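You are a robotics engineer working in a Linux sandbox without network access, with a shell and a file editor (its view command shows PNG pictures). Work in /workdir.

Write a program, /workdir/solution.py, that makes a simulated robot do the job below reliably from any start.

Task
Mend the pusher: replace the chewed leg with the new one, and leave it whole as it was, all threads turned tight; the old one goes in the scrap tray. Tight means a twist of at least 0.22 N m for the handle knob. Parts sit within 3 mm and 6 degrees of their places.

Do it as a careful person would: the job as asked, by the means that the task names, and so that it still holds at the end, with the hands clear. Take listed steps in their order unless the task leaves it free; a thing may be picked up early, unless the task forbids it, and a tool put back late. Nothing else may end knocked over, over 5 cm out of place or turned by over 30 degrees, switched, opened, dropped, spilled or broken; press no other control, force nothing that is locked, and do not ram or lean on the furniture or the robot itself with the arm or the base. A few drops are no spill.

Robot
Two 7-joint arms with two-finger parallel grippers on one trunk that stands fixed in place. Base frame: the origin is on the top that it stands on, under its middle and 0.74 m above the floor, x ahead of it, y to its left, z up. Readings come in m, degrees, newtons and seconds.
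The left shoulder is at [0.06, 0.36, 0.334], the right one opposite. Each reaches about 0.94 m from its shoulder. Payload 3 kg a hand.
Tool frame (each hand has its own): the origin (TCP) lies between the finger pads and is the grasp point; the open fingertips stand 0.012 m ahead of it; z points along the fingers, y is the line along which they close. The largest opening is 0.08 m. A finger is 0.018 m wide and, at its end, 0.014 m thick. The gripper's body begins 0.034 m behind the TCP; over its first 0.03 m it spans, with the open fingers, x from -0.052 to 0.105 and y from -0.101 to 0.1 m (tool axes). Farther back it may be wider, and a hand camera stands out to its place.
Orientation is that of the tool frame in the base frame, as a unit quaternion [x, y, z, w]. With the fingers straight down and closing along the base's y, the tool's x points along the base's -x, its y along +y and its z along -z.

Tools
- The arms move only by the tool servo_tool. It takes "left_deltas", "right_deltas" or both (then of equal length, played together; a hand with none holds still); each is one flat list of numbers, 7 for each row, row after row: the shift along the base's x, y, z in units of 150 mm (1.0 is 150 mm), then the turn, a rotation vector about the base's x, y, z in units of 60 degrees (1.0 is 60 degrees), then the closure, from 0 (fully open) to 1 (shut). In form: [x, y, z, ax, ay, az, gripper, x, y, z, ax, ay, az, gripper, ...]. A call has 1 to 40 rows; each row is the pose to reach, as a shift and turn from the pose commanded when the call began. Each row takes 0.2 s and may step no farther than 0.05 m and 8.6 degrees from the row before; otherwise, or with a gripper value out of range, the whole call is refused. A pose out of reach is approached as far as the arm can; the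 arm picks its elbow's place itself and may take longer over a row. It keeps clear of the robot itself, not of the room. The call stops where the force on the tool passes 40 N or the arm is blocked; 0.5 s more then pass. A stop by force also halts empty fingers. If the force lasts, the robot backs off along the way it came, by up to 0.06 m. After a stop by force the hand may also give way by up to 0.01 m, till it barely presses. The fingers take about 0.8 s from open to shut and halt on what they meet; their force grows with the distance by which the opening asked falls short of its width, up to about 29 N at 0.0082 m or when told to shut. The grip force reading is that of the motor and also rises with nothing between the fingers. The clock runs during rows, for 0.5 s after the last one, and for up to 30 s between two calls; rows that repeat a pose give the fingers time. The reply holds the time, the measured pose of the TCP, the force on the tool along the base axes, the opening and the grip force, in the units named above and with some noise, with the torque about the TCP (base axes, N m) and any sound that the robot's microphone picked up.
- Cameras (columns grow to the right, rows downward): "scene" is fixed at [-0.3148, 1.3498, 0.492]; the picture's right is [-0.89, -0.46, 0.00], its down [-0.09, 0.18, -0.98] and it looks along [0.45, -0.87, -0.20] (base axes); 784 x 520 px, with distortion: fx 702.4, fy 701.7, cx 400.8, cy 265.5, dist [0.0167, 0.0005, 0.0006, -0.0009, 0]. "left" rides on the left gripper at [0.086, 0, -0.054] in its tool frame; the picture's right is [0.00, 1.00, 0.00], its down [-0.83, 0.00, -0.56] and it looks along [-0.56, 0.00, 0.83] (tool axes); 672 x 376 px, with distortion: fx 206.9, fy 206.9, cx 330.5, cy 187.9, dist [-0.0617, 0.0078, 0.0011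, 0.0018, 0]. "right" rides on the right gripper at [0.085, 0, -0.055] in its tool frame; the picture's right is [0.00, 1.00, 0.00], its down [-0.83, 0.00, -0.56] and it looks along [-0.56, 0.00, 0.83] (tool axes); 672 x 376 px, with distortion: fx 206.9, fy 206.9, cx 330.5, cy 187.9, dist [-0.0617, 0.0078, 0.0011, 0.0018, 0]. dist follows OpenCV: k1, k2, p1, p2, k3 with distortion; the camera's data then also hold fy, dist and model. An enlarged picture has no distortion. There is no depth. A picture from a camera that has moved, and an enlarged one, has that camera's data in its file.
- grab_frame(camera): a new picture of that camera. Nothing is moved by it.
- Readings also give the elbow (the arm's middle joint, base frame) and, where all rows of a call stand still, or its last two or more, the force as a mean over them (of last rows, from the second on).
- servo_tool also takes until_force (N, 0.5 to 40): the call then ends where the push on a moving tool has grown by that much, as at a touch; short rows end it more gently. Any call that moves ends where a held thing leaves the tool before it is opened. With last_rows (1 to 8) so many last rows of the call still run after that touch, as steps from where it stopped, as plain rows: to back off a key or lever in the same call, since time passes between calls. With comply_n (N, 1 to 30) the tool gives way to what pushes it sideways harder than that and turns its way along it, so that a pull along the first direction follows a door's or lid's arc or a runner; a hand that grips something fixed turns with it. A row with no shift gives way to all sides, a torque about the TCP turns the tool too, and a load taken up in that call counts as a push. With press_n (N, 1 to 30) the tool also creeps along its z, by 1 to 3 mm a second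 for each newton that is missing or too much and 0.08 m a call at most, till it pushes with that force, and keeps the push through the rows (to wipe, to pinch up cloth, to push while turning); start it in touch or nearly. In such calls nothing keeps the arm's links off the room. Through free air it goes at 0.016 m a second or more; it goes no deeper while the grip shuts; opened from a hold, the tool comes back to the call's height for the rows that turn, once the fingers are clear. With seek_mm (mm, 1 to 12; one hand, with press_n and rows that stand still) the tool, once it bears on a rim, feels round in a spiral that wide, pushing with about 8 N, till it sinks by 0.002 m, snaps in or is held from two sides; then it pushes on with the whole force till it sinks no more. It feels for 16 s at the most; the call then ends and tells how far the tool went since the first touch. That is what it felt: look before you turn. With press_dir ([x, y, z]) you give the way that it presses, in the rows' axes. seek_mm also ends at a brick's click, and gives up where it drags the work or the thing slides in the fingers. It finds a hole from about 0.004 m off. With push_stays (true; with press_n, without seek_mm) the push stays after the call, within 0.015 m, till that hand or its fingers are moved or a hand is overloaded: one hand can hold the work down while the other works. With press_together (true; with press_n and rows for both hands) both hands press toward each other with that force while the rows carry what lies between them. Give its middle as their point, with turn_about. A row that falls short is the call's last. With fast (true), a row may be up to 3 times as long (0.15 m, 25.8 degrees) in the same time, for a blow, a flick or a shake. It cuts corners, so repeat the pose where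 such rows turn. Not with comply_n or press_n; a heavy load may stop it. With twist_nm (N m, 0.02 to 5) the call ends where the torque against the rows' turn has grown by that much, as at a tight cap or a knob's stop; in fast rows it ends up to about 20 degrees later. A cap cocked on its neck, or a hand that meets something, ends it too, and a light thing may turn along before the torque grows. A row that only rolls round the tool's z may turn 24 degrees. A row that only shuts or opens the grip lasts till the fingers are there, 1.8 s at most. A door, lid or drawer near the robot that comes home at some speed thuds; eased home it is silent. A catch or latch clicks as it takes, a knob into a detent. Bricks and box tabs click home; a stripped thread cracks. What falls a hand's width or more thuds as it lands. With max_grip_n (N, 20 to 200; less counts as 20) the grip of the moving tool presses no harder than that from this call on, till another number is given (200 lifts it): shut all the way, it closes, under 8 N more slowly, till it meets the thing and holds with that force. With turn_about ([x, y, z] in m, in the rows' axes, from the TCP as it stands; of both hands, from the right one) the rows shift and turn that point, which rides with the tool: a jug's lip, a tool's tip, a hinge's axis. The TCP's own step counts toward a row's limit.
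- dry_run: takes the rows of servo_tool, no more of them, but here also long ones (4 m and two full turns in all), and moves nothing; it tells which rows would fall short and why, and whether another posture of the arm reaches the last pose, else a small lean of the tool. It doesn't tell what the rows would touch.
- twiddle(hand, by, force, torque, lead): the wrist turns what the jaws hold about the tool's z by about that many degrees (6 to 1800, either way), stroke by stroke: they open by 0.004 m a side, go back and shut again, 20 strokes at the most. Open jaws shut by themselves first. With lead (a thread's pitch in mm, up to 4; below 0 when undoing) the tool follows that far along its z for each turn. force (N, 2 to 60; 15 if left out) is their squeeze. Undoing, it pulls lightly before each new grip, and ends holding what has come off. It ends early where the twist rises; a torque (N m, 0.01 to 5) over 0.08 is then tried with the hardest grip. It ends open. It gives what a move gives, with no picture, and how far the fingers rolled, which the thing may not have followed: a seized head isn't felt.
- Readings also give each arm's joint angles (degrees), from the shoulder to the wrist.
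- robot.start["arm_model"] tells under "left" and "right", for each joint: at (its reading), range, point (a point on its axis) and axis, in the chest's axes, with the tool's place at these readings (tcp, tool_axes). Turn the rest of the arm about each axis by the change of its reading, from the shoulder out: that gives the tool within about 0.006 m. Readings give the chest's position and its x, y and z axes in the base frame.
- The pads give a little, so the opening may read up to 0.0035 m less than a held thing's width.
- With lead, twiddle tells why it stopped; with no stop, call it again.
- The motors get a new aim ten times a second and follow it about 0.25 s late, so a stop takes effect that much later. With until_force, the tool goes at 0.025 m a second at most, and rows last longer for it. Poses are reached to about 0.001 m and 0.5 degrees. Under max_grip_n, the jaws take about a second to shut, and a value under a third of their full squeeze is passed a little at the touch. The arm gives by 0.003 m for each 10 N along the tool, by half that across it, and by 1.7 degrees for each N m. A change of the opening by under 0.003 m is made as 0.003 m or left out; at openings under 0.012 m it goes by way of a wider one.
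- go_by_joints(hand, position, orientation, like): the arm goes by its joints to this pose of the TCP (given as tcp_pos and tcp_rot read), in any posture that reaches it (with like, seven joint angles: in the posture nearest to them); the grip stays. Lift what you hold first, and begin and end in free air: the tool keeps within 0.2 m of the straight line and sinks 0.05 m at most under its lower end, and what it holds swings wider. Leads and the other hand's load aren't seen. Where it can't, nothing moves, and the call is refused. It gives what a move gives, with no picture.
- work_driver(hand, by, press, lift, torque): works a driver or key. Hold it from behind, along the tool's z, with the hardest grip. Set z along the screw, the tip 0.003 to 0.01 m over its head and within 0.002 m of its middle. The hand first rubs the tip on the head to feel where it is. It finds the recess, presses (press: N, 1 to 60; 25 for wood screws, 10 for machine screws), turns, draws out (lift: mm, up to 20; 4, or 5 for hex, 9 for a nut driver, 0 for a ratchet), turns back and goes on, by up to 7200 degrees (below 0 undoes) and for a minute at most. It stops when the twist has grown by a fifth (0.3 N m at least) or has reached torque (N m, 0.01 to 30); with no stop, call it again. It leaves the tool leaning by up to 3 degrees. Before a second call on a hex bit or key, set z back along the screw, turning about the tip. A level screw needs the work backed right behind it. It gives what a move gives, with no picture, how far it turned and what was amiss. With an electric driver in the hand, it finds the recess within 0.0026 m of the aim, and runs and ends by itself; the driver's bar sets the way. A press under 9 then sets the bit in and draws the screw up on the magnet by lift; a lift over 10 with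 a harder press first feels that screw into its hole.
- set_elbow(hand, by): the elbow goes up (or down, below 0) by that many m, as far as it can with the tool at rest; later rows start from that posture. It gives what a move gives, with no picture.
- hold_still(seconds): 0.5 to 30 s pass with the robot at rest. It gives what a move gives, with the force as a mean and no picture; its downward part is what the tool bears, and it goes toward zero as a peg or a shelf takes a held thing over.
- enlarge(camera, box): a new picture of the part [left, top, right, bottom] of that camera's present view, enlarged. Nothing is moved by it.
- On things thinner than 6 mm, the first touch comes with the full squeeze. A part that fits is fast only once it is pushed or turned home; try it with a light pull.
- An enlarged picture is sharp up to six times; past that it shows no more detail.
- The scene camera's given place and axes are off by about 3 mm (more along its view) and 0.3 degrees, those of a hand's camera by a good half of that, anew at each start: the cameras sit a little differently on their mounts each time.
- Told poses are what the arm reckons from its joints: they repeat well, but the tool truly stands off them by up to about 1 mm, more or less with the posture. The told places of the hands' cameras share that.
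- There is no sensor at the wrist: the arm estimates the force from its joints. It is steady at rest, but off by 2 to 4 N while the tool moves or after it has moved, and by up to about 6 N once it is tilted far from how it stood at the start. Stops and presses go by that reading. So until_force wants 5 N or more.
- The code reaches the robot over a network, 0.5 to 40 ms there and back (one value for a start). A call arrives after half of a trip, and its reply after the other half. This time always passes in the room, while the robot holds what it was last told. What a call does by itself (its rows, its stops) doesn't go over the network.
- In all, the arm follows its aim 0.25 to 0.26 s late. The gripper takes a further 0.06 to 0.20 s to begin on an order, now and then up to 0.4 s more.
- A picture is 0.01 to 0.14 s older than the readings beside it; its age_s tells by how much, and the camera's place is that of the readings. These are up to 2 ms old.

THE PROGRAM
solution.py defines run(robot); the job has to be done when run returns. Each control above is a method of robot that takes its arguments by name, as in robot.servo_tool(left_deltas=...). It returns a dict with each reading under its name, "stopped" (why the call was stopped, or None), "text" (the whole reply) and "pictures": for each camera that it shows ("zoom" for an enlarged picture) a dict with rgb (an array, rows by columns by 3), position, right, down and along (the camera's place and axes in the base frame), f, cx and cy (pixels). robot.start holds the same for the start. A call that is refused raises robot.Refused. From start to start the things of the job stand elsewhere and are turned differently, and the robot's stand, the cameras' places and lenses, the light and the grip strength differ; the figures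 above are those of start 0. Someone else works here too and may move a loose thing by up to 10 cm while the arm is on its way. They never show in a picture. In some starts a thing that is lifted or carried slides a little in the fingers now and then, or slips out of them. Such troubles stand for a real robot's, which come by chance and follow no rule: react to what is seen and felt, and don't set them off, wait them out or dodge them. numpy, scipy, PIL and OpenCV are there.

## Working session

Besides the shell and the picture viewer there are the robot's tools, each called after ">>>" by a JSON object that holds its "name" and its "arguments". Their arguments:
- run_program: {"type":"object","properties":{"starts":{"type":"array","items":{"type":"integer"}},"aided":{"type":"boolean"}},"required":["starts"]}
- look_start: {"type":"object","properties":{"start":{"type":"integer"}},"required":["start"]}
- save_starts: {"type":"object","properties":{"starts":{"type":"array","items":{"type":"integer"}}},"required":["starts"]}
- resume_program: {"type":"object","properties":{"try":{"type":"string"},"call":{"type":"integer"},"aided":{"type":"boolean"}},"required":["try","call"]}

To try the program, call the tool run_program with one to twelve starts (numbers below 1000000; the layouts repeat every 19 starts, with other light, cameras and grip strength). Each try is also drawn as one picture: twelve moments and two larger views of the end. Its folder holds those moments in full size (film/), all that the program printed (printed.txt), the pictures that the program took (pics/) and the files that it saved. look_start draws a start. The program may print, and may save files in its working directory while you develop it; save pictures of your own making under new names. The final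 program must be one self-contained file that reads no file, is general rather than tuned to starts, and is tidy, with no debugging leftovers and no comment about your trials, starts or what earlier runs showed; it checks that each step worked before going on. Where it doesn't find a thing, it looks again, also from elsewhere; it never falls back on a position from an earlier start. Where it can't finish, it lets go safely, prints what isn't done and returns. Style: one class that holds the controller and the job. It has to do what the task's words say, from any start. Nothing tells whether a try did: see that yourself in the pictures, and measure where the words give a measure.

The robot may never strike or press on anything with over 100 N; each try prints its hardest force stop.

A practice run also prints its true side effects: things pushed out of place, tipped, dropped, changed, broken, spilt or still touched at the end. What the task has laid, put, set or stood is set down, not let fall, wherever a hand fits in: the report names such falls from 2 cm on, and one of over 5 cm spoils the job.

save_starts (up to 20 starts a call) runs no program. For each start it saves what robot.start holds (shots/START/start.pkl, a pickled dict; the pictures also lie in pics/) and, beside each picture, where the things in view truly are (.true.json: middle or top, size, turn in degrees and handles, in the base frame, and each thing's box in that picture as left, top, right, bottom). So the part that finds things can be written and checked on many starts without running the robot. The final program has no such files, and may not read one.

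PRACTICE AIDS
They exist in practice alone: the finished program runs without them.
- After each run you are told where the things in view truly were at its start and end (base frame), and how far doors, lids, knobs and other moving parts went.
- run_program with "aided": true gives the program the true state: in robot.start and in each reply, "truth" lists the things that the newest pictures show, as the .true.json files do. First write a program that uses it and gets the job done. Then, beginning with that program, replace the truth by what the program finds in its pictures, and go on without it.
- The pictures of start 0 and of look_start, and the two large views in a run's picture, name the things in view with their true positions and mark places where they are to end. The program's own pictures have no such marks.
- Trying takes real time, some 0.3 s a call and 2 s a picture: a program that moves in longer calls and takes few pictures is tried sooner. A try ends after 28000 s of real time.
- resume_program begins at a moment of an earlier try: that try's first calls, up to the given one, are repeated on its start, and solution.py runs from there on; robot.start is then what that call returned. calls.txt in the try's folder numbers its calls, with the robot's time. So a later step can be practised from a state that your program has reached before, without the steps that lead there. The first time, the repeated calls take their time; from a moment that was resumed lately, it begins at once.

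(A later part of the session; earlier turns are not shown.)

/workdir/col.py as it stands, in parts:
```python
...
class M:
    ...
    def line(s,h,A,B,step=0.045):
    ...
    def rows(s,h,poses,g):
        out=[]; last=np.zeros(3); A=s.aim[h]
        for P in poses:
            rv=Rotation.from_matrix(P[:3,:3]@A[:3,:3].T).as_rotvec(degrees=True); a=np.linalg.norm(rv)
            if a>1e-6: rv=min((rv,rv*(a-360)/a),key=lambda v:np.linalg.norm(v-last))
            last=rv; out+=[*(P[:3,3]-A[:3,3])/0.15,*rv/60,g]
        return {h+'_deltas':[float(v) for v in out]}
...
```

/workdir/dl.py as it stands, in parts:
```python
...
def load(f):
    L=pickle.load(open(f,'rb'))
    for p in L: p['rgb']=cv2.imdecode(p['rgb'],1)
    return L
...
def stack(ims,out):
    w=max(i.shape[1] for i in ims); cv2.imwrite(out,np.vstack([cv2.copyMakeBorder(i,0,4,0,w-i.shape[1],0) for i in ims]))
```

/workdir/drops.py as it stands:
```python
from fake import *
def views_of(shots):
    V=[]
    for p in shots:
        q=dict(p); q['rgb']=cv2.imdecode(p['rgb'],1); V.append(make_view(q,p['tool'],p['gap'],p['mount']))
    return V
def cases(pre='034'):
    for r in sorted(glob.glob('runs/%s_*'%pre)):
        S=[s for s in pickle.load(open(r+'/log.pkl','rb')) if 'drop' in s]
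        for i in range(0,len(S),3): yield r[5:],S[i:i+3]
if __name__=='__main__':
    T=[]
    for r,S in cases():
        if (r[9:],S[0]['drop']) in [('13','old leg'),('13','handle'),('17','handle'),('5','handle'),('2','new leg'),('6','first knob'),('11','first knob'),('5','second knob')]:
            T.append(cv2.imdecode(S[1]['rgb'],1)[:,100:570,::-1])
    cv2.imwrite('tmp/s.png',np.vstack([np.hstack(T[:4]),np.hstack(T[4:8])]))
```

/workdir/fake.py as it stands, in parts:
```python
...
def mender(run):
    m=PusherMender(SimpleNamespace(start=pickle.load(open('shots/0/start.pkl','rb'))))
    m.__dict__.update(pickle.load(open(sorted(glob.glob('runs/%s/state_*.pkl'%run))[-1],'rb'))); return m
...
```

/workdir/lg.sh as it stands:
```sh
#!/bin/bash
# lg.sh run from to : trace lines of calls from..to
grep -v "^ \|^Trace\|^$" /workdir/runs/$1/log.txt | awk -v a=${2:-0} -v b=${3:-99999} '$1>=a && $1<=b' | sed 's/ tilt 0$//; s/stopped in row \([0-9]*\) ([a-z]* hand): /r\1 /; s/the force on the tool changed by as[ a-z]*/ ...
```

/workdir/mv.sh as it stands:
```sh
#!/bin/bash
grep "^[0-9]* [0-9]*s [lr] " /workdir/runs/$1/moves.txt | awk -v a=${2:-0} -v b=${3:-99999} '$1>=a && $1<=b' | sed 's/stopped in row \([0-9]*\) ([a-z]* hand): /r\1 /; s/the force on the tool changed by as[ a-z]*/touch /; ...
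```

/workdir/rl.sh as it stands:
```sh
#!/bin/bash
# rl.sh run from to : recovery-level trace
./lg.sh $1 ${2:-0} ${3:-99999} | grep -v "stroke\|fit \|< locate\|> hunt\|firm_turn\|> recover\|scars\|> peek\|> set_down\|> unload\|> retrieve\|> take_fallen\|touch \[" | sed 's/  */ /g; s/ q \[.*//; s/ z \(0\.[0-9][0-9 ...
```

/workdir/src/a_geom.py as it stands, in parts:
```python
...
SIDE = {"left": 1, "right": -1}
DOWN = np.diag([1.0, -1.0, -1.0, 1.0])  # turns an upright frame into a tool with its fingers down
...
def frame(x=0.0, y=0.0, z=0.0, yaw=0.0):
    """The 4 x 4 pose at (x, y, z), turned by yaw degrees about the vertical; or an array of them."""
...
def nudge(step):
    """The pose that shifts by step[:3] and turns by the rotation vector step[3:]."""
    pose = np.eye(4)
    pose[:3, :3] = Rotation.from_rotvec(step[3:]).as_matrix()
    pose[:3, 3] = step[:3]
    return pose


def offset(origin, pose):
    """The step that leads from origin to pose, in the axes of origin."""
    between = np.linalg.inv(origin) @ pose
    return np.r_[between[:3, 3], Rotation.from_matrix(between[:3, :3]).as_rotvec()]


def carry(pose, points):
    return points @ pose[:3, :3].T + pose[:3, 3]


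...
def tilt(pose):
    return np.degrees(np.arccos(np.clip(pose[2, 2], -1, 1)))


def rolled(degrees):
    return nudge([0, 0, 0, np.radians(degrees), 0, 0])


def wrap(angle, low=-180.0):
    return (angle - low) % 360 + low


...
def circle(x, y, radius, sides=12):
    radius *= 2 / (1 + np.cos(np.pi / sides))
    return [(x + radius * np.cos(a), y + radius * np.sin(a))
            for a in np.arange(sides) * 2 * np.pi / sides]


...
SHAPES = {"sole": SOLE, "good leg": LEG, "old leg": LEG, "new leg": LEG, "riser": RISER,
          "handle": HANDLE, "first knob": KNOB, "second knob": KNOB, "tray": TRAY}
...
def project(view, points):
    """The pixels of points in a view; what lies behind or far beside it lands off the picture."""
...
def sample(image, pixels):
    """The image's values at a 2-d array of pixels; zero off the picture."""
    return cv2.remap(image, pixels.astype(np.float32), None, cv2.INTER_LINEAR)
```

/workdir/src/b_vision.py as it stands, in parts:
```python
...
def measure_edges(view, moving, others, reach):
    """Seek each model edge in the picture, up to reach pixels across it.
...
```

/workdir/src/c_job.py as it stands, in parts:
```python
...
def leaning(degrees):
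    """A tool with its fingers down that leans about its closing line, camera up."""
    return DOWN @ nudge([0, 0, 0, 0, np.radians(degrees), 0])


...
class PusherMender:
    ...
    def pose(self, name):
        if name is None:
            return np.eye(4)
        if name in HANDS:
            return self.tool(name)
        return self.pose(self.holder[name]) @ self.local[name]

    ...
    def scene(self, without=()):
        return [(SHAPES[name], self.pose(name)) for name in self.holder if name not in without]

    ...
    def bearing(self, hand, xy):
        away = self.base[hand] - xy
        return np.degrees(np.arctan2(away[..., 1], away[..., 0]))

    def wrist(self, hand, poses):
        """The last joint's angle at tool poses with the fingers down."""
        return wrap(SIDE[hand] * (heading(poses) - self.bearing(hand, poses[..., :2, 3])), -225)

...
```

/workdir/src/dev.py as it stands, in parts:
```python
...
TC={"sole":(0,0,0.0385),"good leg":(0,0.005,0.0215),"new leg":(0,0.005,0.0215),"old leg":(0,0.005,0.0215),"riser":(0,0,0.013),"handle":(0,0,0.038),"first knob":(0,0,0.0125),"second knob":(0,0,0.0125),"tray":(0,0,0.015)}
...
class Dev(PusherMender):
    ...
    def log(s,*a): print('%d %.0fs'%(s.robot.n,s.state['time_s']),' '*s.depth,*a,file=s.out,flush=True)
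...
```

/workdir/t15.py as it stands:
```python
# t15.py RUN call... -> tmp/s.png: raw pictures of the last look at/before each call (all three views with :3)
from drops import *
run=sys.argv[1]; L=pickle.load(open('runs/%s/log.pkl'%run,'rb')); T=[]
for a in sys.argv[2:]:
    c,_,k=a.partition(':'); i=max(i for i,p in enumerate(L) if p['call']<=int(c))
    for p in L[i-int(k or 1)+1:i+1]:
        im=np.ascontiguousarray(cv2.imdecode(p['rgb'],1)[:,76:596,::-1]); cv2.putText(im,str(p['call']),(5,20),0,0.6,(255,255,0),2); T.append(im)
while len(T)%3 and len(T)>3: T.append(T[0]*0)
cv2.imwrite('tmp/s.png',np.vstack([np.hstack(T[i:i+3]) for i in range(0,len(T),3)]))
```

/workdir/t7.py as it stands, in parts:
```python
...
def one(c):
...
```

View /workdir/tmp/s.png

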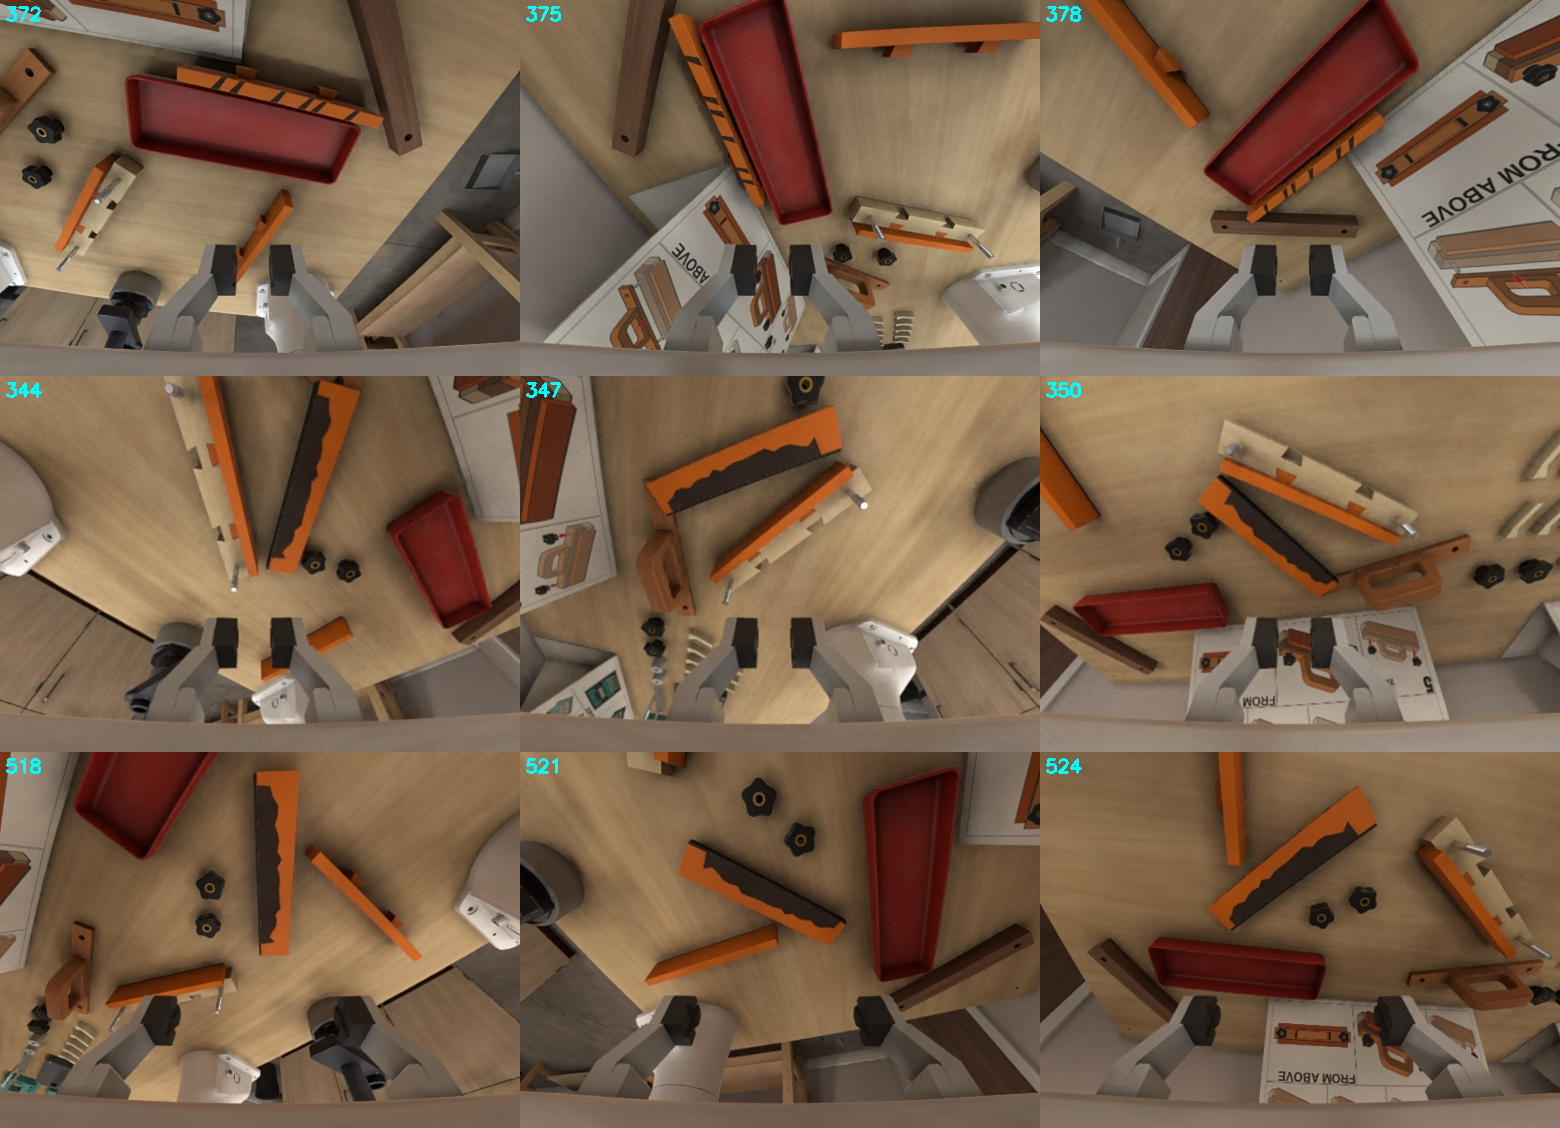

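```bash
cd /workdir; n=$(grep "DROP old leg" runs/035_start10/log.txt | cut -d' ' -f1); ./rl.sh 035_start10 $n 99999 | head -32; echo; n=$(grep "DROP first" runs/035_start11/log.txt | cut -d' ' -f1|head -1); ./rl.sh 035_start11 $n 99999 | head -40; python t15.py 035_start2 467:3
```

```text
432 705s DROP old leg z 95
433 706s SETBACK the old leg slipped out of the fingers
445 718s located old leg True at [22. 77. 30.] yaw -15 tilt 91 err -0.1 0.6 -0.9 -0.6 tilt 92
445 718s < settled old leg 0.0
445 718s > drag old leg r
461 749s located old leg True at [ -4. 110. 15.] yaw 148 tilt 99 err 0.8 10.6 0.8 -0.5 tilt 94
461 749s < settled old leg 0.0
467 767s < close_in old leg None gap 0.0429 39.0 z0.015
469 770s < choose old leg right cost 3.5 goal [0.34 0.06] -147
472 778s < lower 0.0157 gap 0.0429 38.8 z0.033
483 794s located old leg True at [-43. 114. 11.] yaw -35 tilt 88 err -0.5 -0.1 -2.6 0.3 tilt 90
483 794s < settled old leg 0.0
490 813s < close_in old leg None gap 0.0425 39.1 z0.013
492 815s < choose old leg right cost 3.5 goal [ 0.48 -0.18] -14
495 824s < lower 0.0265 gap 0.0425 38.7 z0.040
506 841s located old leg True at [127. 332. 12.] yaw -78 tilt 98 err -1.2 0.7 -0.6 0.1 tilt 90
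506 841s < settled old leg 0.0
513 862s < close_in old leg None gap 0.0425 38.9 z0.014
514 864s > hand_over old leg r
529 904s < choose old leg left cost 2.1 goal [ 0.34 -0.16] 180
533 912s < lower -0.001 gap 0.0129 39.2 z 0.03
544 929s located old leg True at [201. 47. 21.] yaw 114 tilt 128 err -152.4 -19.5 -24.9 0.7
553 949s located old leg True at [195. 48. 14.] yaw -65 tilt 128 err 151.4 30.7 -22.8 0.5
553 949s < settled old leg 0.0
553 949s > drag old leg l
570 983s located old leg True at [219. 52. 21.] yaw -52 tilt 88 err 148.5 -2.4 53.9 12.3
570 983s < settled old leg 0.0
576 999s < close_in old leg None gap 0.0425 39.2 z0.019
578 1001s < choose old leg left cost 2.6 goal [ 0.32 -0.16] 179
580 1003s SETBACK the left hand was stopped: None
582 1005s < choose old leg left cost 2.1 goal [ 0.32 -0.16] 180
585 1009s < lower 0.0177 gap 0.0425 39.1 z0.028

158 246s DROP first knob z 71
159 248s SETBACK the first knob slipped out of the fingers
172 264s located first knob True at [-149. -51. 17.] yaw -93 tilt 80 err 0.4 1.0 1.2 3.0 tilt 90
172 264s < settled first knob 0.0
172 264s > drag first knob r
188 299s located first knob True at [-165. -50. 15.] yaw -114 tilt 173 err 0.3 -0.9 -2.1 -1.4 tilt 180
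188 299s < settled first knob 0.0
194 322s < close_in first knob None gap 0.0332 37.7 z0.016
196 324s < choose first knob right cost 2.4 goal [ 0.3 -0.08] 84
201 338s < lower -0.0004 gap 0.0328 36.3 z0.017
215 363s located first knob True at [130. 61. 16.] yaw 135 tilt 88 err 1.5 -1.6 -0.5 20.0 tilt 90
215 363s < settled first knob 0.0
221 385s < close_in first knob None gap 0.0335 38.3 z0.016
223 386s < choose first knob left cost 1.4 goal [ 0.28 -0.1 ] -27
227 394s < lower 0.0006 gap 0.0335 38.0 z0.018
238 410s located first knob True at [146. 71. 17.] yaw 78 tilt 77 err 1.6 1.0 1.9 12.1 tilt 90
238 410s < settled first knob 0.0
244 433s < close_in first knob None gap 0.0334 38.0 z0.017
246 434s < choose first knob left cost 1.2 goal [ 0.28 -0.1 ] -54
250 441s < lower 0.0016 gap 0.0334 38.1 z0.019
261 457s located first knob True at [150. 68. 15.] yaw -87 tilt 87 err -1.9 -0.8 0.8 -17.0 tilt 90
261 457s < settled first knob 0.0
267 480s < close_in first knob None gap 0.0335 38.4 z0.016
269 482s < choose first knob left cost 1.2 goal [ 0.28 -0.1 ] 141
273 488s < lower -0.0003 gap 0.0334 37.7 z0.018
284 505s located first knob True at [149. 70. 15.] yaw -89 tilt 87 err -2.4 -0.6 1.4 -17.2 tilt 90
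284 505s < settled first knob 0.0
290 528s < close_in first knob None gap 0.0335 38.0 z0.016
292 530s < choose first knob left cost 1.2 goal [ 0.28 -0.1 ] 139
296 536s < lower -0.0002 gap 0.0335 38.4 z0.018
307 553s located first knob True at [150. 71. 15.] yaw -94 tilt 89 err -3.1 -0.9 -0.1 -18.7 tilt 90
307 553s < settled first knob 0.0
313 575s < close_in first knob None gap 0.0 29.8 z0.016
313 575s SETBACK the fingers missed the first knob
325 591s located first knob True at [180. 18. 16.] yaw 93 tilt 86 err 1.4 -1.2 0.8 23.3 tilt 90
325 591s < settled first knob 0.0
331 615s < close_in first knob None gap 0.0335 37.8 z0.016
333 616s < choose first knob left cost 1.2 goal [ 0.26 -0.08] -10
337 623s < lower 0.001 gap 0.0334 38.3 z0.018
348 639s located first knob True at [149. 38. 15.] yaw -79 tilt 91 err 0.2 -2.1 -0.4 -17.1 tilt 90
```

View /workdir/tmp/s.png

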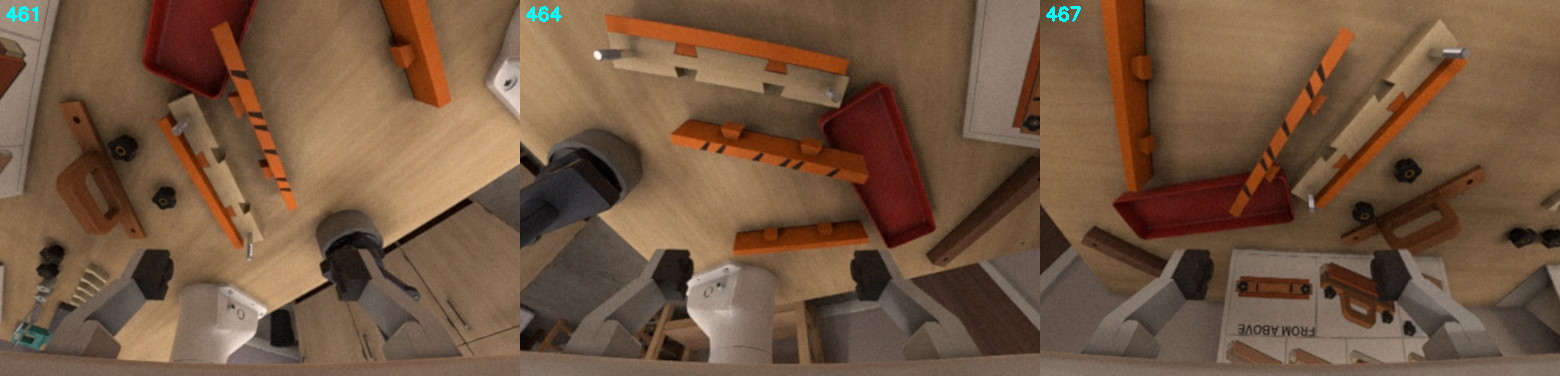

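```bash
cd /workdir; W=210 ./mv.sh 035_start10 513 532 | sed 's/err.*gap/gap/; s/F \[.*q \[/q [/'; echo; W=210 ./mv.sh 035_start8 730 765 | sed 's/err.*gap/gap/; s/F \[.*q \[/q [/'; ./rl.sh 035_start8 730 765; python - <<'EOF'
import pickle
s=pickle.load(open('shots/0/start.pkl','rb'))
for k,v in s['arm_model']['left'].items(): print(k,v)
EOF
```

```text
513 862s r n1 1.4s to [ 0.5646 -0.2074 0.0143] -13.0 gap 0.0425 q [ 14 32 2 129 -3 19 -148] {} 
514 864s r n7 2.0s to [ 0.5647 -0.2073 0.0656] -12.9 gap 0.0425 q [ 14 24 3 131 -3 24 -148] {} 
515 865s r n4 1.3s to [ 0.5646 -0.2074 0.22 ] -12.9 gap 0.0425 q [ 11 5 6 130 -1 45 -150] {} 
517 873s r n34 7.9s to [0.39 0.0094 0.2399] -0.0 gap 0.0425 q [ -55 45 97 155 29 -3 -178] {} 
519 882s l n37 8.3s to [0.278 0.128 0.348] -180.0 gap 0.0699 q [ 38 -61 -5 174 44 48 9] {} 
520 883s l n3 1.1s to [0.278 0.0502 0.2702] 180.0 gap 0.0699 q [ 52 -34 1 169 76 26 -12] {} 
521 885s l n9 2.3s to [0.278 0.0219 0.2419] 180.0 gap 0.0699 q [ 56 -24 1 164 91 23 -25] {'until_force': 9} 
522 886s l n1 1.4s to [0.2778 0.0218 0.2419] 180.0 gap 0.0141 q [ 56 -24 2 164 89 22 -23] {} 
523 888s r n1 1.1s to [0.3901 0.0093 0.2399] -0.0 gap 0.0696 q [ -55 45 97 156 29 -3 -178] {} 
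524 889s r n4 1.4s to [ 0.39 -0.1102 0.3308] -0.0 gap 0.0696 q [-104 49 128 163 22 25 -171] {} 
527 901s r n43 11.7s to [ 0.28 -0.79 0.4 ] 162.1 gap 0.0696 q [-153 55 115 119 -48 92 -7] {} 
528 904s l n15 3.5s to [0.2777 0.0218 0.2417] 180.0 gap 0.0129 q [ 28 -20 30 152 14 46 47] {} 
531 907s l n10 3.3s to [ 0.318 -0.16 0.071] 179.9 gap 0.0129 q [ 38 33 25 119 -24 33 80] {} 
532 910s l n9 2.3s to [ 0.318 -0.16 0.037] 179.9 gap 0.0129 q [ 40 37 22 118 -27 30 82] {'until_force': 7} 

733 1163s r n34 13.3s to [ 0.3684 -0.0267 0.2 ] 58.8 gap 0.0795 q [ 86 -5 -39 145 -5 39 -188] {} 
735 1166s r n4 1.3s to [ 0.3684 -0.0267 0.064 ] 58.8 gap 0.0576 q [ 48 17 -1 145 0 17 -192] {} 
736 1169s r n10 2.6s to [ 0.3684 -0.0267 0.014 ] 58.8 gap 0.0576 q [ 47 26 0 143 -1 11 -191] {'until_force': 9} 
737 1171s r n1 1.6s to [ 0.3685 -0.0267 0.0139] 58.8 gap 0.0426 q [ 46 26 1 143 0 11 -191] {} 
738 1172s r n7 1.9s to [ 0.3684 -0.0267 0.0642] 58.8 gap 0.0426 q [ 45 17 2 145 -1 18 -191] {} 
739 1174s r n4 1.4s to [ 0.3685 -0.0268 0.22 ] 58.8 gap 0.0426 q [ 43 -6 4 144 1 42 -192] {} 
742 1185s r n47 11.2s to [0.21 0.0092 0.2408] -180.0 gap 0.0426 q [ 56 -25 16 164 112 20 -31] {} 
745 1195s l n42 9.8s to [0.322 0.128 0.348] 0.0 gap 0.0696 q [ 79 -76 -60 169 -36 41 -122] {} 
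746 1197s l n3 1.9s to [0.322 0.0502 0.2702] 0.0 gap 0.0696 q [ 98 -51 -74 168 -42 12 -117] {} 
747 1199s l n9 2.3s to [0.322 0.0219 0.2419] -0.0 gap 0.0696 q [ 110 -42 -82 165 -41 1 -116] {'until_force': 9} 
748 1200s l n1 1.3s to [0.3218 0.0219 0.2419] -0.1 gap 0.0129 q [ 110 -41 -81 165 -41 2 -115] {} 
749 1201s r n1 1.0s to [0.2099 0.0091 0.2407] -180.0 gap 0.0696 q [ 56 -25 17 164 112 20 -31] {} 
750 1204s r n4 2.8s to [ 0.21 -0.1018 0.3416] -180.0 gap 0.0696 q [105 -62 -37 158 145 -33 -87] {} 
752 1206s r n16 1.4s to [ 0.2099 -0.1017 0.3416] -179.9 gap 0.0696 q [ 97 -50 -36 152 164 -33 -107] {} 
756 1220s l n55 13.5s to [0.28 0.79 0.4 ] -162.1 gap 0.0129 q [ 30 -60 -64 119 -52 95 -4] {} 
758 1221s r n14 1.2s to [ 0.2097 -0.1006 0.3399] -180.0 gap 0.0696 q [ 97 -50 -36 152 163 -33 -107] {} 
761 1223s r n14 1.2s to [ 0.2101 -0.0994 0.3386] -180.0 gap 0.0696 q [ 97 -49 -36 152 163 -33 -107] {} 
764 1225s r n14 1.2s to [ 0.2104 -0.0983 0.3375] -179.9 gap 0.0696 q [ 97 -49 -36 152 163 -33 -107] {} 
730 1150s located new leg True at [ 141. -141. 11.] yaw 108 tilt 93 err -0.6 -1.5 -3.2 -0.2 tilt 90
730 1150s < settled new leg 0.0
737 1171s < close_in new leg None gap 0.0426 34.7 z0.013
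738 1172s > hand_over new leg r
751 1204s dry: (row 7: joint 5, 6 at its end (1 is at the shoulder); short by 0.05 m and 3.0 degrees; another posture of the arm r
751 1204s SETBACK the right hand has no way to [ 0.28 -0.79 0.4 ]
757 1220s dry: (row 3: joint 5, 6 at its end (1 is at the shoulder); short by 0.007 m and 3.0 degrees; another posture of the arm 
757 1220s SETBACK the right hand has no way to [0.3 0. 0.21]
760 1222s dry: (row 12: joint 5, 6 at its end (1 is at the shoulder); short by 0.009 m and 1.0 degrees; another posture of the arm
760 1222s SETBACK the right hand has no way to [ 0.28 -0.79 0.4 ]
763 1224s dry: (row 12: joint 5, 6 at its end (1 is at the shoulder); short by 0.009 m and 1.0 degrees; another posture of the arm
763 1224s SETBACK the right hand has no way to [ 0.28 -0.79 0.4 ]
at [7.89, -8.88, 7.61, 139.9, 1.51, 48.86, 14.38]
range [[-164.0, 164.0], [-99.0, 99.0], [-164.0, 164.0], [6.0, 174.0], [-164.0, 164.0], [-33.0, 179.0], [-209.0, 119.0]]
point [[0.06, 0.36, 0.0], [0.06, 0.36, 0.0], [0.0117, 0.3667, 0.3122], [0.0902, 0.3448, 0.3249], [0.4225, 0.2573, 0.1347], [0.4225, 0.2573, 0.1347], [0.5079, 0.2354, 0.0278]]
axis [[0.0, 0.0, -1.0], [0.1372, 0.9905, 0.0], [0.153, -0.0212, -0.988], [0.2656, 0.9639, 0.0204], [-0.7301, 0.1872, 0.6571], [0.2489, 0.9685, 0.0006], [-0.0012, -0.0003, 1.0]]
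slides [False, False, False, False, False, False, False]
tcp [0.508, 0.2354, -0.0722]
tool_axes [[-1.0, 0.0005, -0.0012], [0.0005, 1.0, 0.0003], [0.0012, 0.0003, -1.0]]
```

```bash
cd /workdir; cat > ik.py <<'EOF'
from fake import *
from scipy.optimize import least_squares
S=pickle.load(open('shots/0/start.pkl','rb')); AM=S['arm_model']
def fk(h,q):
    m=AM[h]; T=np.eye(4)
    for a,p,ax,x in zip(m['at'],m['point'],m['axis'],q):
        T=T@frame(*p)@nudge([0,0,0,*(np.array(ax)*np.radians(x-a))])@frame(*-np.array(p))
    t=frame(*m['tcp']); t[:3,:3]=np.array(m['tool_axes']).T
    return frame(z=0.334)@T@t
def ik(h,pose,m=None):
    m=m or mender('035_start8'); w=pose[:3,3]-0.2*pose[:3,2]
    q0=np.array([-SIDE[h]*wrap(m.bearing(h,w[:2])+180),10,0,130,0,50,m.wrist(h,pose)])
    f=lambda q:np.r_[offset(pose,fk(h,q))*(5,5,5,1,1,1),q[2]/50]
    r=least_squares(f,q0); return np.round(r.x).astype(int),round(r.cost,4)
if __name__=='__main__':
    m=mender('035_start8')
    for x,z in ((0.3,0.22),(0.4,0.25),(0.42,0.3),(0.46,0.3)):
        print(x,z)
        for al,cam in ((0.09,0),(-0.09,180),(0.025,0),(-0.025,180)):
            t=frame(x+al,0,z+0.02)@rolled(-45)@frame(yaw=cam)@DOWN
            print('  ',al,t[:3,2],*ik('left',t,m))
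    for r in (0.33,0.42,0.55,0.68):
        for az in (0,45,90,135,180):
            t=frame(0.06+r,0.36,0.02,az)@leaning(45); t2=frame(0.06+r,0.36,0.02,az+180)@leaning(-30)
            print(r,az,'out %.2f'%t[0,2],*ik('left',t,m),'out %.2f'%t2[0,2],*ik('left',t2,m))
EOF
python ik.py
```

```text
0.3 0.22
   0.09 [ 0.    -0.707 -0.707] [  44   -7    0  148   82   31 -207] 0.0
   -0.09 [ 0.    -0.707 -0.707] [ 73 -25   0 164 106  12 -29] 0.0
   0.025 [ 0.    -0.707 -0.707] [  52  -15    0  156   89   26 -207] 0.0
   -0.025 [ 0.    -0.707 -0.707] [ 61 -20   0 161  95  20 -27] 0.0
0.4 0.25
   0.09 [ 0.    -0.707 -0.707] [  34    1    0  134   69   39 -200] 0.0
   -0.09 [ 0.    -0.707 -0.707] [ 54 -21   0 158  81  25 -17] 0.0
   0.025 [ 0.    -0.707 -0.707] [  40   -7    0  143   73   35 -200] 0.0
   -0.025 [ 0.    -0.707 -0.707] [ 45 -13   0 150  77  31 -20] 0.0
0.42 0.3
   0.09 [ 0.    -0.707 -0.707] [  32   -1    0  129   62   43 -192] 0.0
   -0.09 [ 0.    -0.707 -0.707] [ 50 -26   0 156  67  30  -4] 0.0
   0.025 [ 0.    -0.707 -0.707] [  37  -10    0  140   64   39 -191] 0.0
   -0.025 [ 0.    -0.707 -0.707] [ 42 -17   0 147  66  35  -9] 0.0
0.46 0.3
   0.09 [ 0.    -0.707 -0.707] [  29    4    0  122   60   46 -192] 0.0
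   -0.09 [ 0.    -0.707 -0.707] [ 45 -20   0 150  66  33  -8] 0.0
   0.025 [ 0.    -0.707 -0.707] [  34   -5    0  133   63   41 -192] 0.0
   -0.025 [ 0.    -0.707 -0.707] [ 38 -11   0 141  65  38 -11] 0.0
0.33 0 out 0.71 [   0   54    0  166    0  -85 -180] 0.0 out 0.50 [  0  38   0 170   0 -58   0] 0.0
0.33 45 out 0.50 [  12   18    0  160 -121   44   -3] 0.0 out 0.35 [ 27  34   0 165  49 -39  28] 0.0
0.33 90 out 0.00 [ 15  22   0 151 -68  47 -10] 0.0 out 0.00 [  6  17   0 155 -71  32 165] 0.0
0.33 135 out -0.50 [ 10  26   0 140 -29  57  -9] 0.0 out -0.35 [   5   20    0  149  -30   39 -191] 0.0
0.33 180 out -0.71 [  0  29   0 135   0  62   0] 0.0 out -0.50 [   0   21    0  146    0   43 -180] 0.0
0.42 0 out 0.71 [   0   47    0  156    0  -68 -180] 0.0 out 0.50 [  0  34   0 159   0 -43   0] 0.0
0.42 45 out 0.50 [   8   23    0  147 -118   40  -12] 0.0 out 0.35 [   0   23    0  144 -112   22  154] 0.0
0.42 90 out 0.00 [ 13  28   0 137 -64  50 -19] 0.0 out 0.00 [  5  24   0 141 -62  34 153] 0.0
0.42 135 out -0.50 [  9  34   0 123 -27  65 -15] 0.0 out -0.35 [   5   28    0  133  -26   47 -197] 0.0
0.42 180 out -0.71 [  0  37   0 116   0  72   0] 0.0 out -0.50 [   0   29    0  129    0   52 -180] 0.0
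0.55 0 out 0.71 [   0   46    0  138    0  -49 -180] 0.0 out 0.50 [  0  38   0 138   0 -26   0] 0.0
0.55 45 out 0.50 [   4   34    0  126 -109   35  -28] 0.0 out 0.35 [ -1  33   0 124 -91  20 131] 0.0
0.55 90 out 0.00 [ 11  40   0 114 -58  55 -33] 0.0 out 0.00 [  5  36   0 118 -50  41 138] 0.0
0.55 135 out -0.50 [  8  50   0  92 -26  78 -22] 0.0 out -0.35 [   5   42    0  105  -22   59 -204] 0.0
0.55 180 out -0.71 [ 0 55  0 80  0 89  0] 0.0 out -0.50 [   0   45    0   98    0   67 -180] 0.0
0.68 0 out 0.71 [   0   53    0  114    0  -32 -180] 0.0 out 0.50 [  0  48   0 112   0 -10   0] 0.0
0.68 45 out 0.50 [  3  47   0 101 -93  32 -48] 0.0 out 0.35 [  0  47   0 101 -66  23 105] 0.0
0.68 90 out 0.00 [ 10  56   0  82 -51  63 -47] 0.0 out 0.00 [  6  52   0  88 -40  51 124] 0.0
0.68 135 out -0.50 [  8  85   0  26 -26 105 -35] 0.0005 out -0.35 [   5   64    0   63  -19   78 -212] 0.0
0.68 180 out -0.71 [  0  83   0  27   0 108   0] 0.0152 out -0.50 [   0   74    0   42    0   94 -180] 0.0
```

```bash
cd /workdir; cat t7.py | head -50; python - <<'EOF'
import json,glob
for n in range(0,19,2):
    T=json.load(open(glob.glob('shots/%d/pics/*scene.true.json'%n)[0]))
    T=T if isinstance(T,list) else T.get('things',T)
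    for t in T:
        if 'leaf' in t['name'] or 'instr' in t['name'] or 'sheet' in t['name']: print(n,t)
EOF
```

```text
from drops import *
TN={"new leg":"leg","old leg":"chewed leg","riser":"riser","handle":"pusher handle","first knob":"handle knob","second knob":"handle knob"}
TC={"new leg":(0,0.005,0.0215),"old leg":(0,0.005,0.0215),"riser":(0,0,0.013),"handle":(0,0,0.038),"first knob":(0,0,0.0125),"second knob":(0,0,0.0125)}
def one(c):
    r,S=c; name=S[0]['drop']; V=views_of(S); P=S[0]['poses']; t0=time.time()
    m=mender(r); A=pickle.load(open('runs/%s/log.pkl'%r,'rb')); Q=[a for a in A[4:12] if 'new leg' in a['poses']][-1]['poses']
    m.holder=dict.fromkeys(Q); m.local=dict(Q); m.map_table(views_of(A[:4]))
    m.holder=dict.fromkeys(P); m.local=dict(P); R=[]; bf=m.best_fit
    def spy(*a): x=bf(*a); R.append(x); return x
    m.best_fit=spy
    ok=m.locate(V,name,0.2); pose=m.pose(name); R.sort(key=lambda x:-x[1])
    sup=max([s for p,s in R if any(np.allclose(a,pose) for a in lookalikes(name,p))]+[0])
    ce=carry(pose,np.array(TC[name])); T=[t for s in S for t in s['truth'] if t['name']==TN[name]]
    t=min(T,key=lambda t:np.linalg.norm(t['centre']-ce))
    return (r,name,pose),'%s %s %s sup %.2f err %s tilt %.0f/%s seat %d z %.0f top %s  t %.0f'%(r[9:],name,ok,sup,np.round((ce-t['centre'])*1000),tilt(pose),t.get('tilt'),m.seated(name,pose),ce[2]*1000,' '.join('%.2f@%.0f'%(s,tilt(p)) for p,s in R[:4]),time.time()-t0)
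if __name__=='__main__':
    from multiprocessing import Pool
    C=[c for c in cases() if len(sys.argv)<2 or any(a in c[1][0]['drop'] for a in sys.argv[1:])]; O=[]
    for o,l in Pool(2).imap(one,C): print(l,flush=True); O.append(o)
    pickle.dump(O,open('tmp/t7.pkl','wb'))
0 {'name': 'pusher leaflet', 'centre': [0.621, 0.083, 0.133], 'size': [0.42, 0.193, 0.265], 'yaw': -92.0, 'tilt': 0, 'foot_top_z': [0.0, 0.265], 'box': [193, 222, 372, 378]}
2 {'name': 'pusher leaflet', 'centre': [0.571, 0.06, 0.133], 'size': [0.42, 0.193, 0.265], 'yaw': -89.0, 'tilt': 0, 'foot_top_z': [0.0, 0.265], 'box': [132, -2, 407, 278]}
4 {'name': 'pusher leaflet', 'centre': [0.617, 0.001, 0.133], 'size': [0.42, 0.193, 0.265], 'yaw': -91.0, 'tilt': 0, 'foot_top_z': [0.0, 0.265], 'box': [436, 150, 715, 410]}
6 {'name': 'pusher leaflet', 'centre': [0.624, 0.095, 0.133], 'size': [0.42, 0.193, 0.265], 'yaw': -89.0, 'tilt': 0, 'foot_top_z': [0.0, 0.265], 'box': [217, 186, 430, 372]}
8 {'name': 'pusher leaflet', 'centre': [0.566, 0.002, 0.133], 'size': [0.42, 0.193, 0.265], 'yaw': -88.0, 'tilt': 0, 'foot_top_z': [0.0, 0.265], 'box': [214, 74, 451, 244]}
10 {'name': 'pusher leaflet', 'centre': [0.562, 0.125, 0.133], 'size': [0.42, 0.193, 0.265], 'yaw': -94.0, 'tilt': 0, 'foot_top_z': [0.0, 0.265], 'box': [290, 47, 540, 274]}
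12 {'name': 'pusher leaflet', 'centre': [0.545, -0.018, 0.133], 'size': [0.42, 0.193, 0.265], 'yaw': -89.0, 'tilt': 0, 'foot_top_z': [0.0, 0.265], 'box': [213, -1, 499, 144]}
14 {'name': 'pusher leaflet', 'centre': [0.577, 0.134, 0.133], 'size': [0.42, 0.193, 0.265], 'yaw': -90.0, 'tilt': 0, 'foot_top_z': [0.0, 0.265], 'box': [117, 174, 431, 471]}
16 {'name': 'pusher leaflet', 'centre': [0.559, -0.104, 0.133], 'size': [0.42, 0.193, 0.265], 'yaw': -89.0, 'tilt': 0, 'foot_top_z': [0.0, 0.265], 'box': [241, 185, 415, 357]}
18 {'name': 'pusher leaflet', 'centre': [0.584, 0.1, 0.133], 'size': [0.42, 0.193, 0.265], 'yaw': -90.0, 'tilt': 0, 'foot_top_z': [0.0, 0.265], 'box': [96, -2, 420, 214]}
```

```bash
cd /workdir; cat > t16.py <<'EOF'
from drops import *
O=[]
for run in sorted(glob.glob('runs/035_*')):
    L=pickle.load(open(run+'/log.pkl','rb')); best=None
    for p in L[4:12]:
        if 'old leg' not in p['poses']: continue
        leg=L[14]['poses']['old leg'] if np.linalg.norm((L[14]['poses']['sole']-p['poses']['sole'])[:2,3])<0.005 else p['poses']['old leg']
        v=views_of([p])[0]; e=carry(np.linalg.inv(leg),v.camera[:3,3]); q=-e[1]/np.linalg.norm(e)**3
        c=project(v,leg[:3,3]); 
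        if 100<c[0]<570 and 30<c[1]<230 and(best is None or q>best[0]): best=(q,v,leg)
    if best and best[0]>0:
        q,v,leg=best; g=np.stack(np.meshgrid(np.arange(-.12,.12,.0004),[-0.0065],np.arange(.05,-.005,-.0004),indexing='ij'),-1)[:,0]
        O.append(sample(v.rgb,project(v,carry(leg,g))).transpose(1,0,2)[...,::-1])
if len(O)%2: O.append(O[0]*0)
cv2.imwrite('tmp/s.png',np.vstack([np.hstack(O[i:i+2]) for i in range(0,len(O),2)]))
EOF
python t16.py
```

```text
[ WARN:0@2.586] global loadsave.cpp:1063 imwrite_ Unsupported depth image for selected encoder is fallbacked to CV_8U.
```

View /workdir/tmp/s.png

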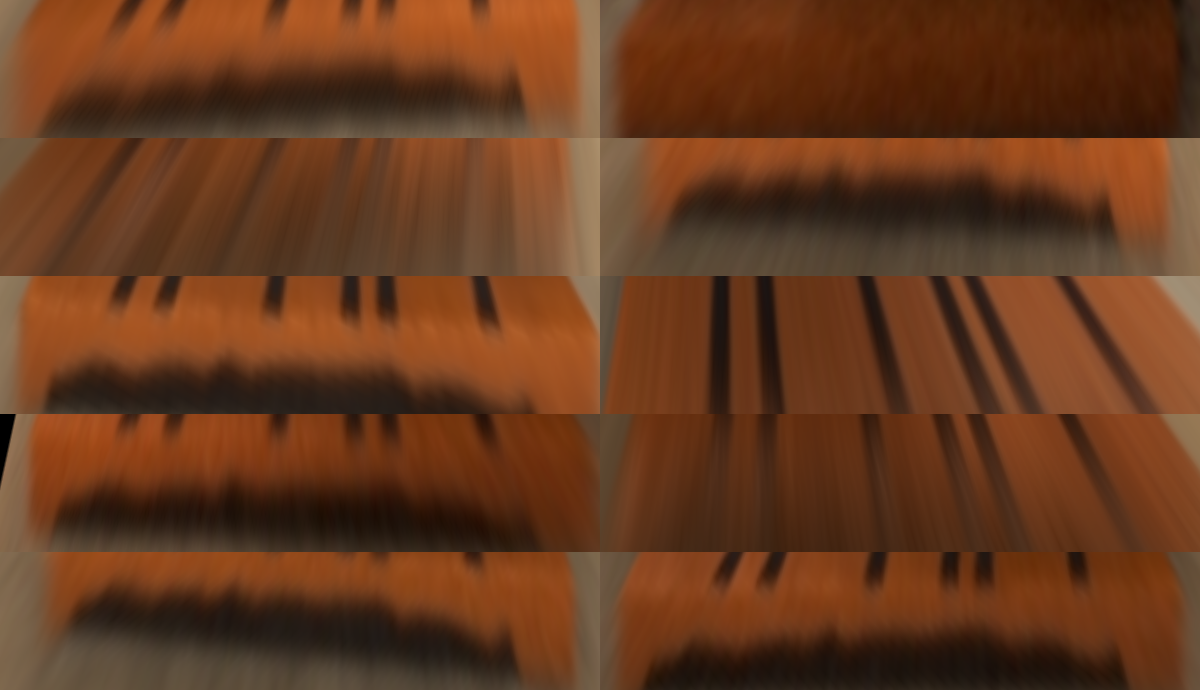

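```bash
cd /workdir; cat > t16.py <<'EOF'
from drops import *
L=[p for p in pickle.load(open('runs/035_start5/log.pkl','rb')) if p['call'] in (518,521,524)]; O=[]
for p in L:
    t=[t for t in p['truth'] if t['name']=='chewed leg'][0]; print(t)
    v=views_of([p])[0]
    leg=frame(*t['centre'],t['yaw'])@rolled(-90)@frame(0,-0.005,-0.0215)
    g=np.stack(np.meshgrid(np.arange(-.12,.12,.0002),[-0.0065],np.arange(.05,-.005,-.0002),indexing='ij'),-1)[:,0]
    im=np.ascontiguousarray(np.uint8(sample(v.rgb,project(v,carry(leg,g))).transpose(1,0,2)[...,::-1]))
    for x in range(-100,101,20): cv2.line(im,(600+5*x,0),(600+5*x,20),(255,255,255))
    for z in range(0,41,10): cv2.line(im,(0,250-5*z),(1200,250-5*z),(255,255,255))
    O.append(im)
cv2.imwrite('tmp/s.png',np.vstack(O))
EOF
python t16.py
```

```text
{'name': 'chewed leg', 'centre': [0.284, -0.116, 0.012], 'size': [0.22, 0.023, 0.043], 'yaw': 134.0, 'tilt': 90, 'foot_top_z': [0.0, 0.023]}
{'name': 'chewed leg', 'centre': [0.284, -0.116, 0.012], 'size': [0.22, 0.023, 0.043], 'yaw': 134.0, 'tilt': 90, 'foot_top_z': [0.0, 0.023]}
{'name': 'chewed leg', 'centre': [0.284, -0.116, 0.012], 'size': [0.22, 0.023, 0.043], 'yaw': 134.0, 'tilt': 90, 'foot_top_z': [0.0, 0.023]}
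```

View /workdir/tmp/s.png

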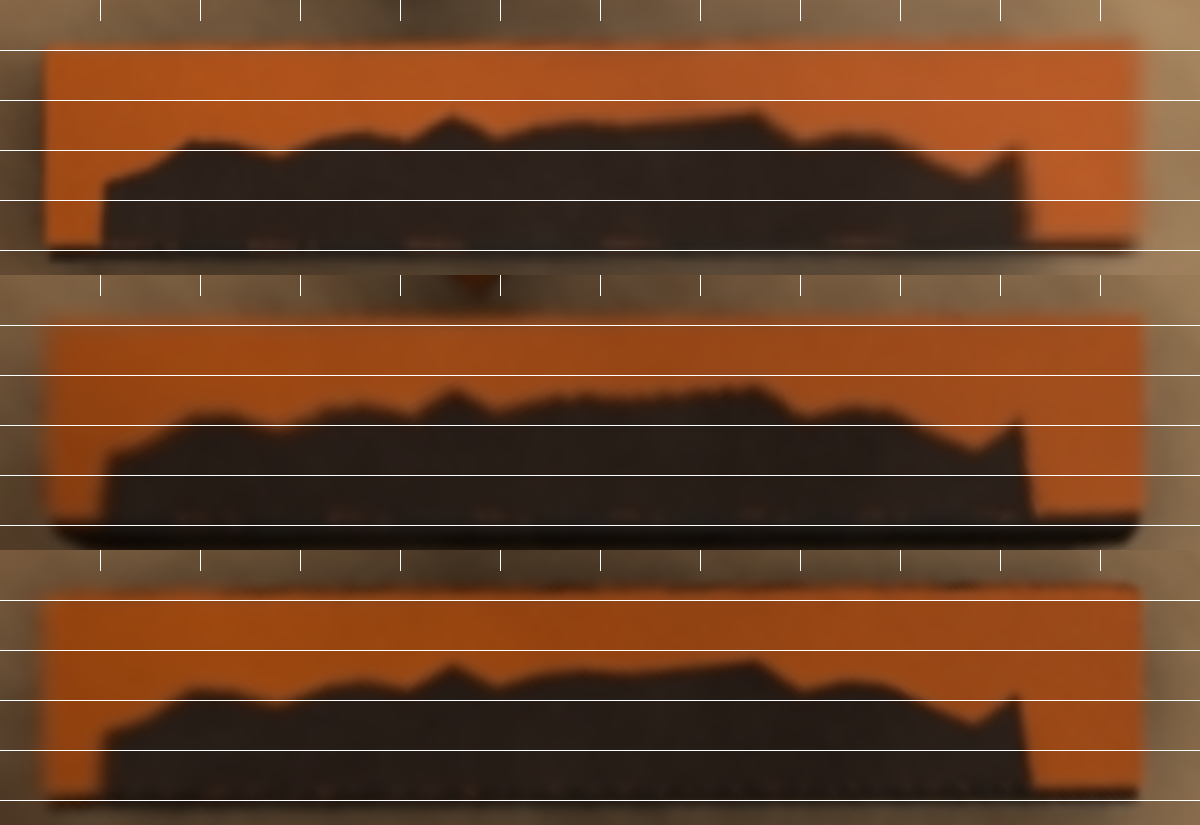

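```bash
cd /workdir; cat > t18.py <<'EOF'
# t18.py RUN call k1 k2..: overlay of ranked locate candidates
from t17 import *
import t17
from vl import overlay
run,call=sys.argv[1],int(sys.argv[2]); c=[c for c in allcases([run[:3]]) if c[0]==run and c[2][-1]['call']==call][0]
keep={}; om=t17.mender
def mm(r): keep['m']=om(r); return keep['m']
t17.mender=mm; print(one(c)[1]); m=keep['m']; name=c[1]; V=views_of(c[2]); R=int(os.environ.get('R',40)); Z=260/R
F=sorted(m.fits,key=lambda f:-f[1]); print(' '.join('%.2f@%.0f'%(s,tilt(p)) for p,s in F)); rows=[]
for k in sys.argv[3:]:
    pose=[f for f in F if abs(tilt(f[0])-float(k[1:]))<8][0][0] if k[0]=='t' else F[int(k)][0] if k!='r' else F[0][0]; row=[]
    for v in V:
        cx,cy=project(v,carry(pose,np.array(TC[name]))); M=np.array([[Z,0,260-Z*cx],[0,Z,180-Z*cy]])
        im=np.ascontiguousarray(np.uint8(cv2.warpAffine(v.rgb,M,(520,360),flags=cv2.INTER_CUBIC).clip(0,255))[...,::-1])
        if k!='r':
            sp,pull,miss,st=measure_edges(v,[(SHAPES[name],pose)],m.scene([name]),2)
            for q,a,b in zip(project(v,sp),miss,st): cv2.circle(im,tuple(np.int32(M@[*q,1])),2,(0,255,0) if b>.5 and abs(a)<1.2 else (0,0,255),-1)
        row.append(im)
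    rows.append(np.hstack(row))
cv2.imwrite('tmp/s.png',np.vstack(rows))
EOF
python t18.py 035_start11 188 r t0 t180
```

```text
035_start11 188 first knob True err [-1. -0. -1.] tilt 0/180 seat 0 z 12  t 12 0.91(0.91)@0 0.91(0.91)@0 0.91(0.91)@0 0.87(0.87)@175
0.91@0 0.91@0 0.91@0 0.87@177 0.87@175 0.82@1 0.82@2 0.81@1 0.81@3 0.80@2 0.80@161 0.80@148 0.80@151 0.76@6 0.70@129 0.68@0 0.65@0 0.61@104 0.57@103 0.55@0 0.54@87 0.50@43 0.10@180 0.10@180 0.10@180 0.10@180 0.10@180 0.10@180 0.09@24
```

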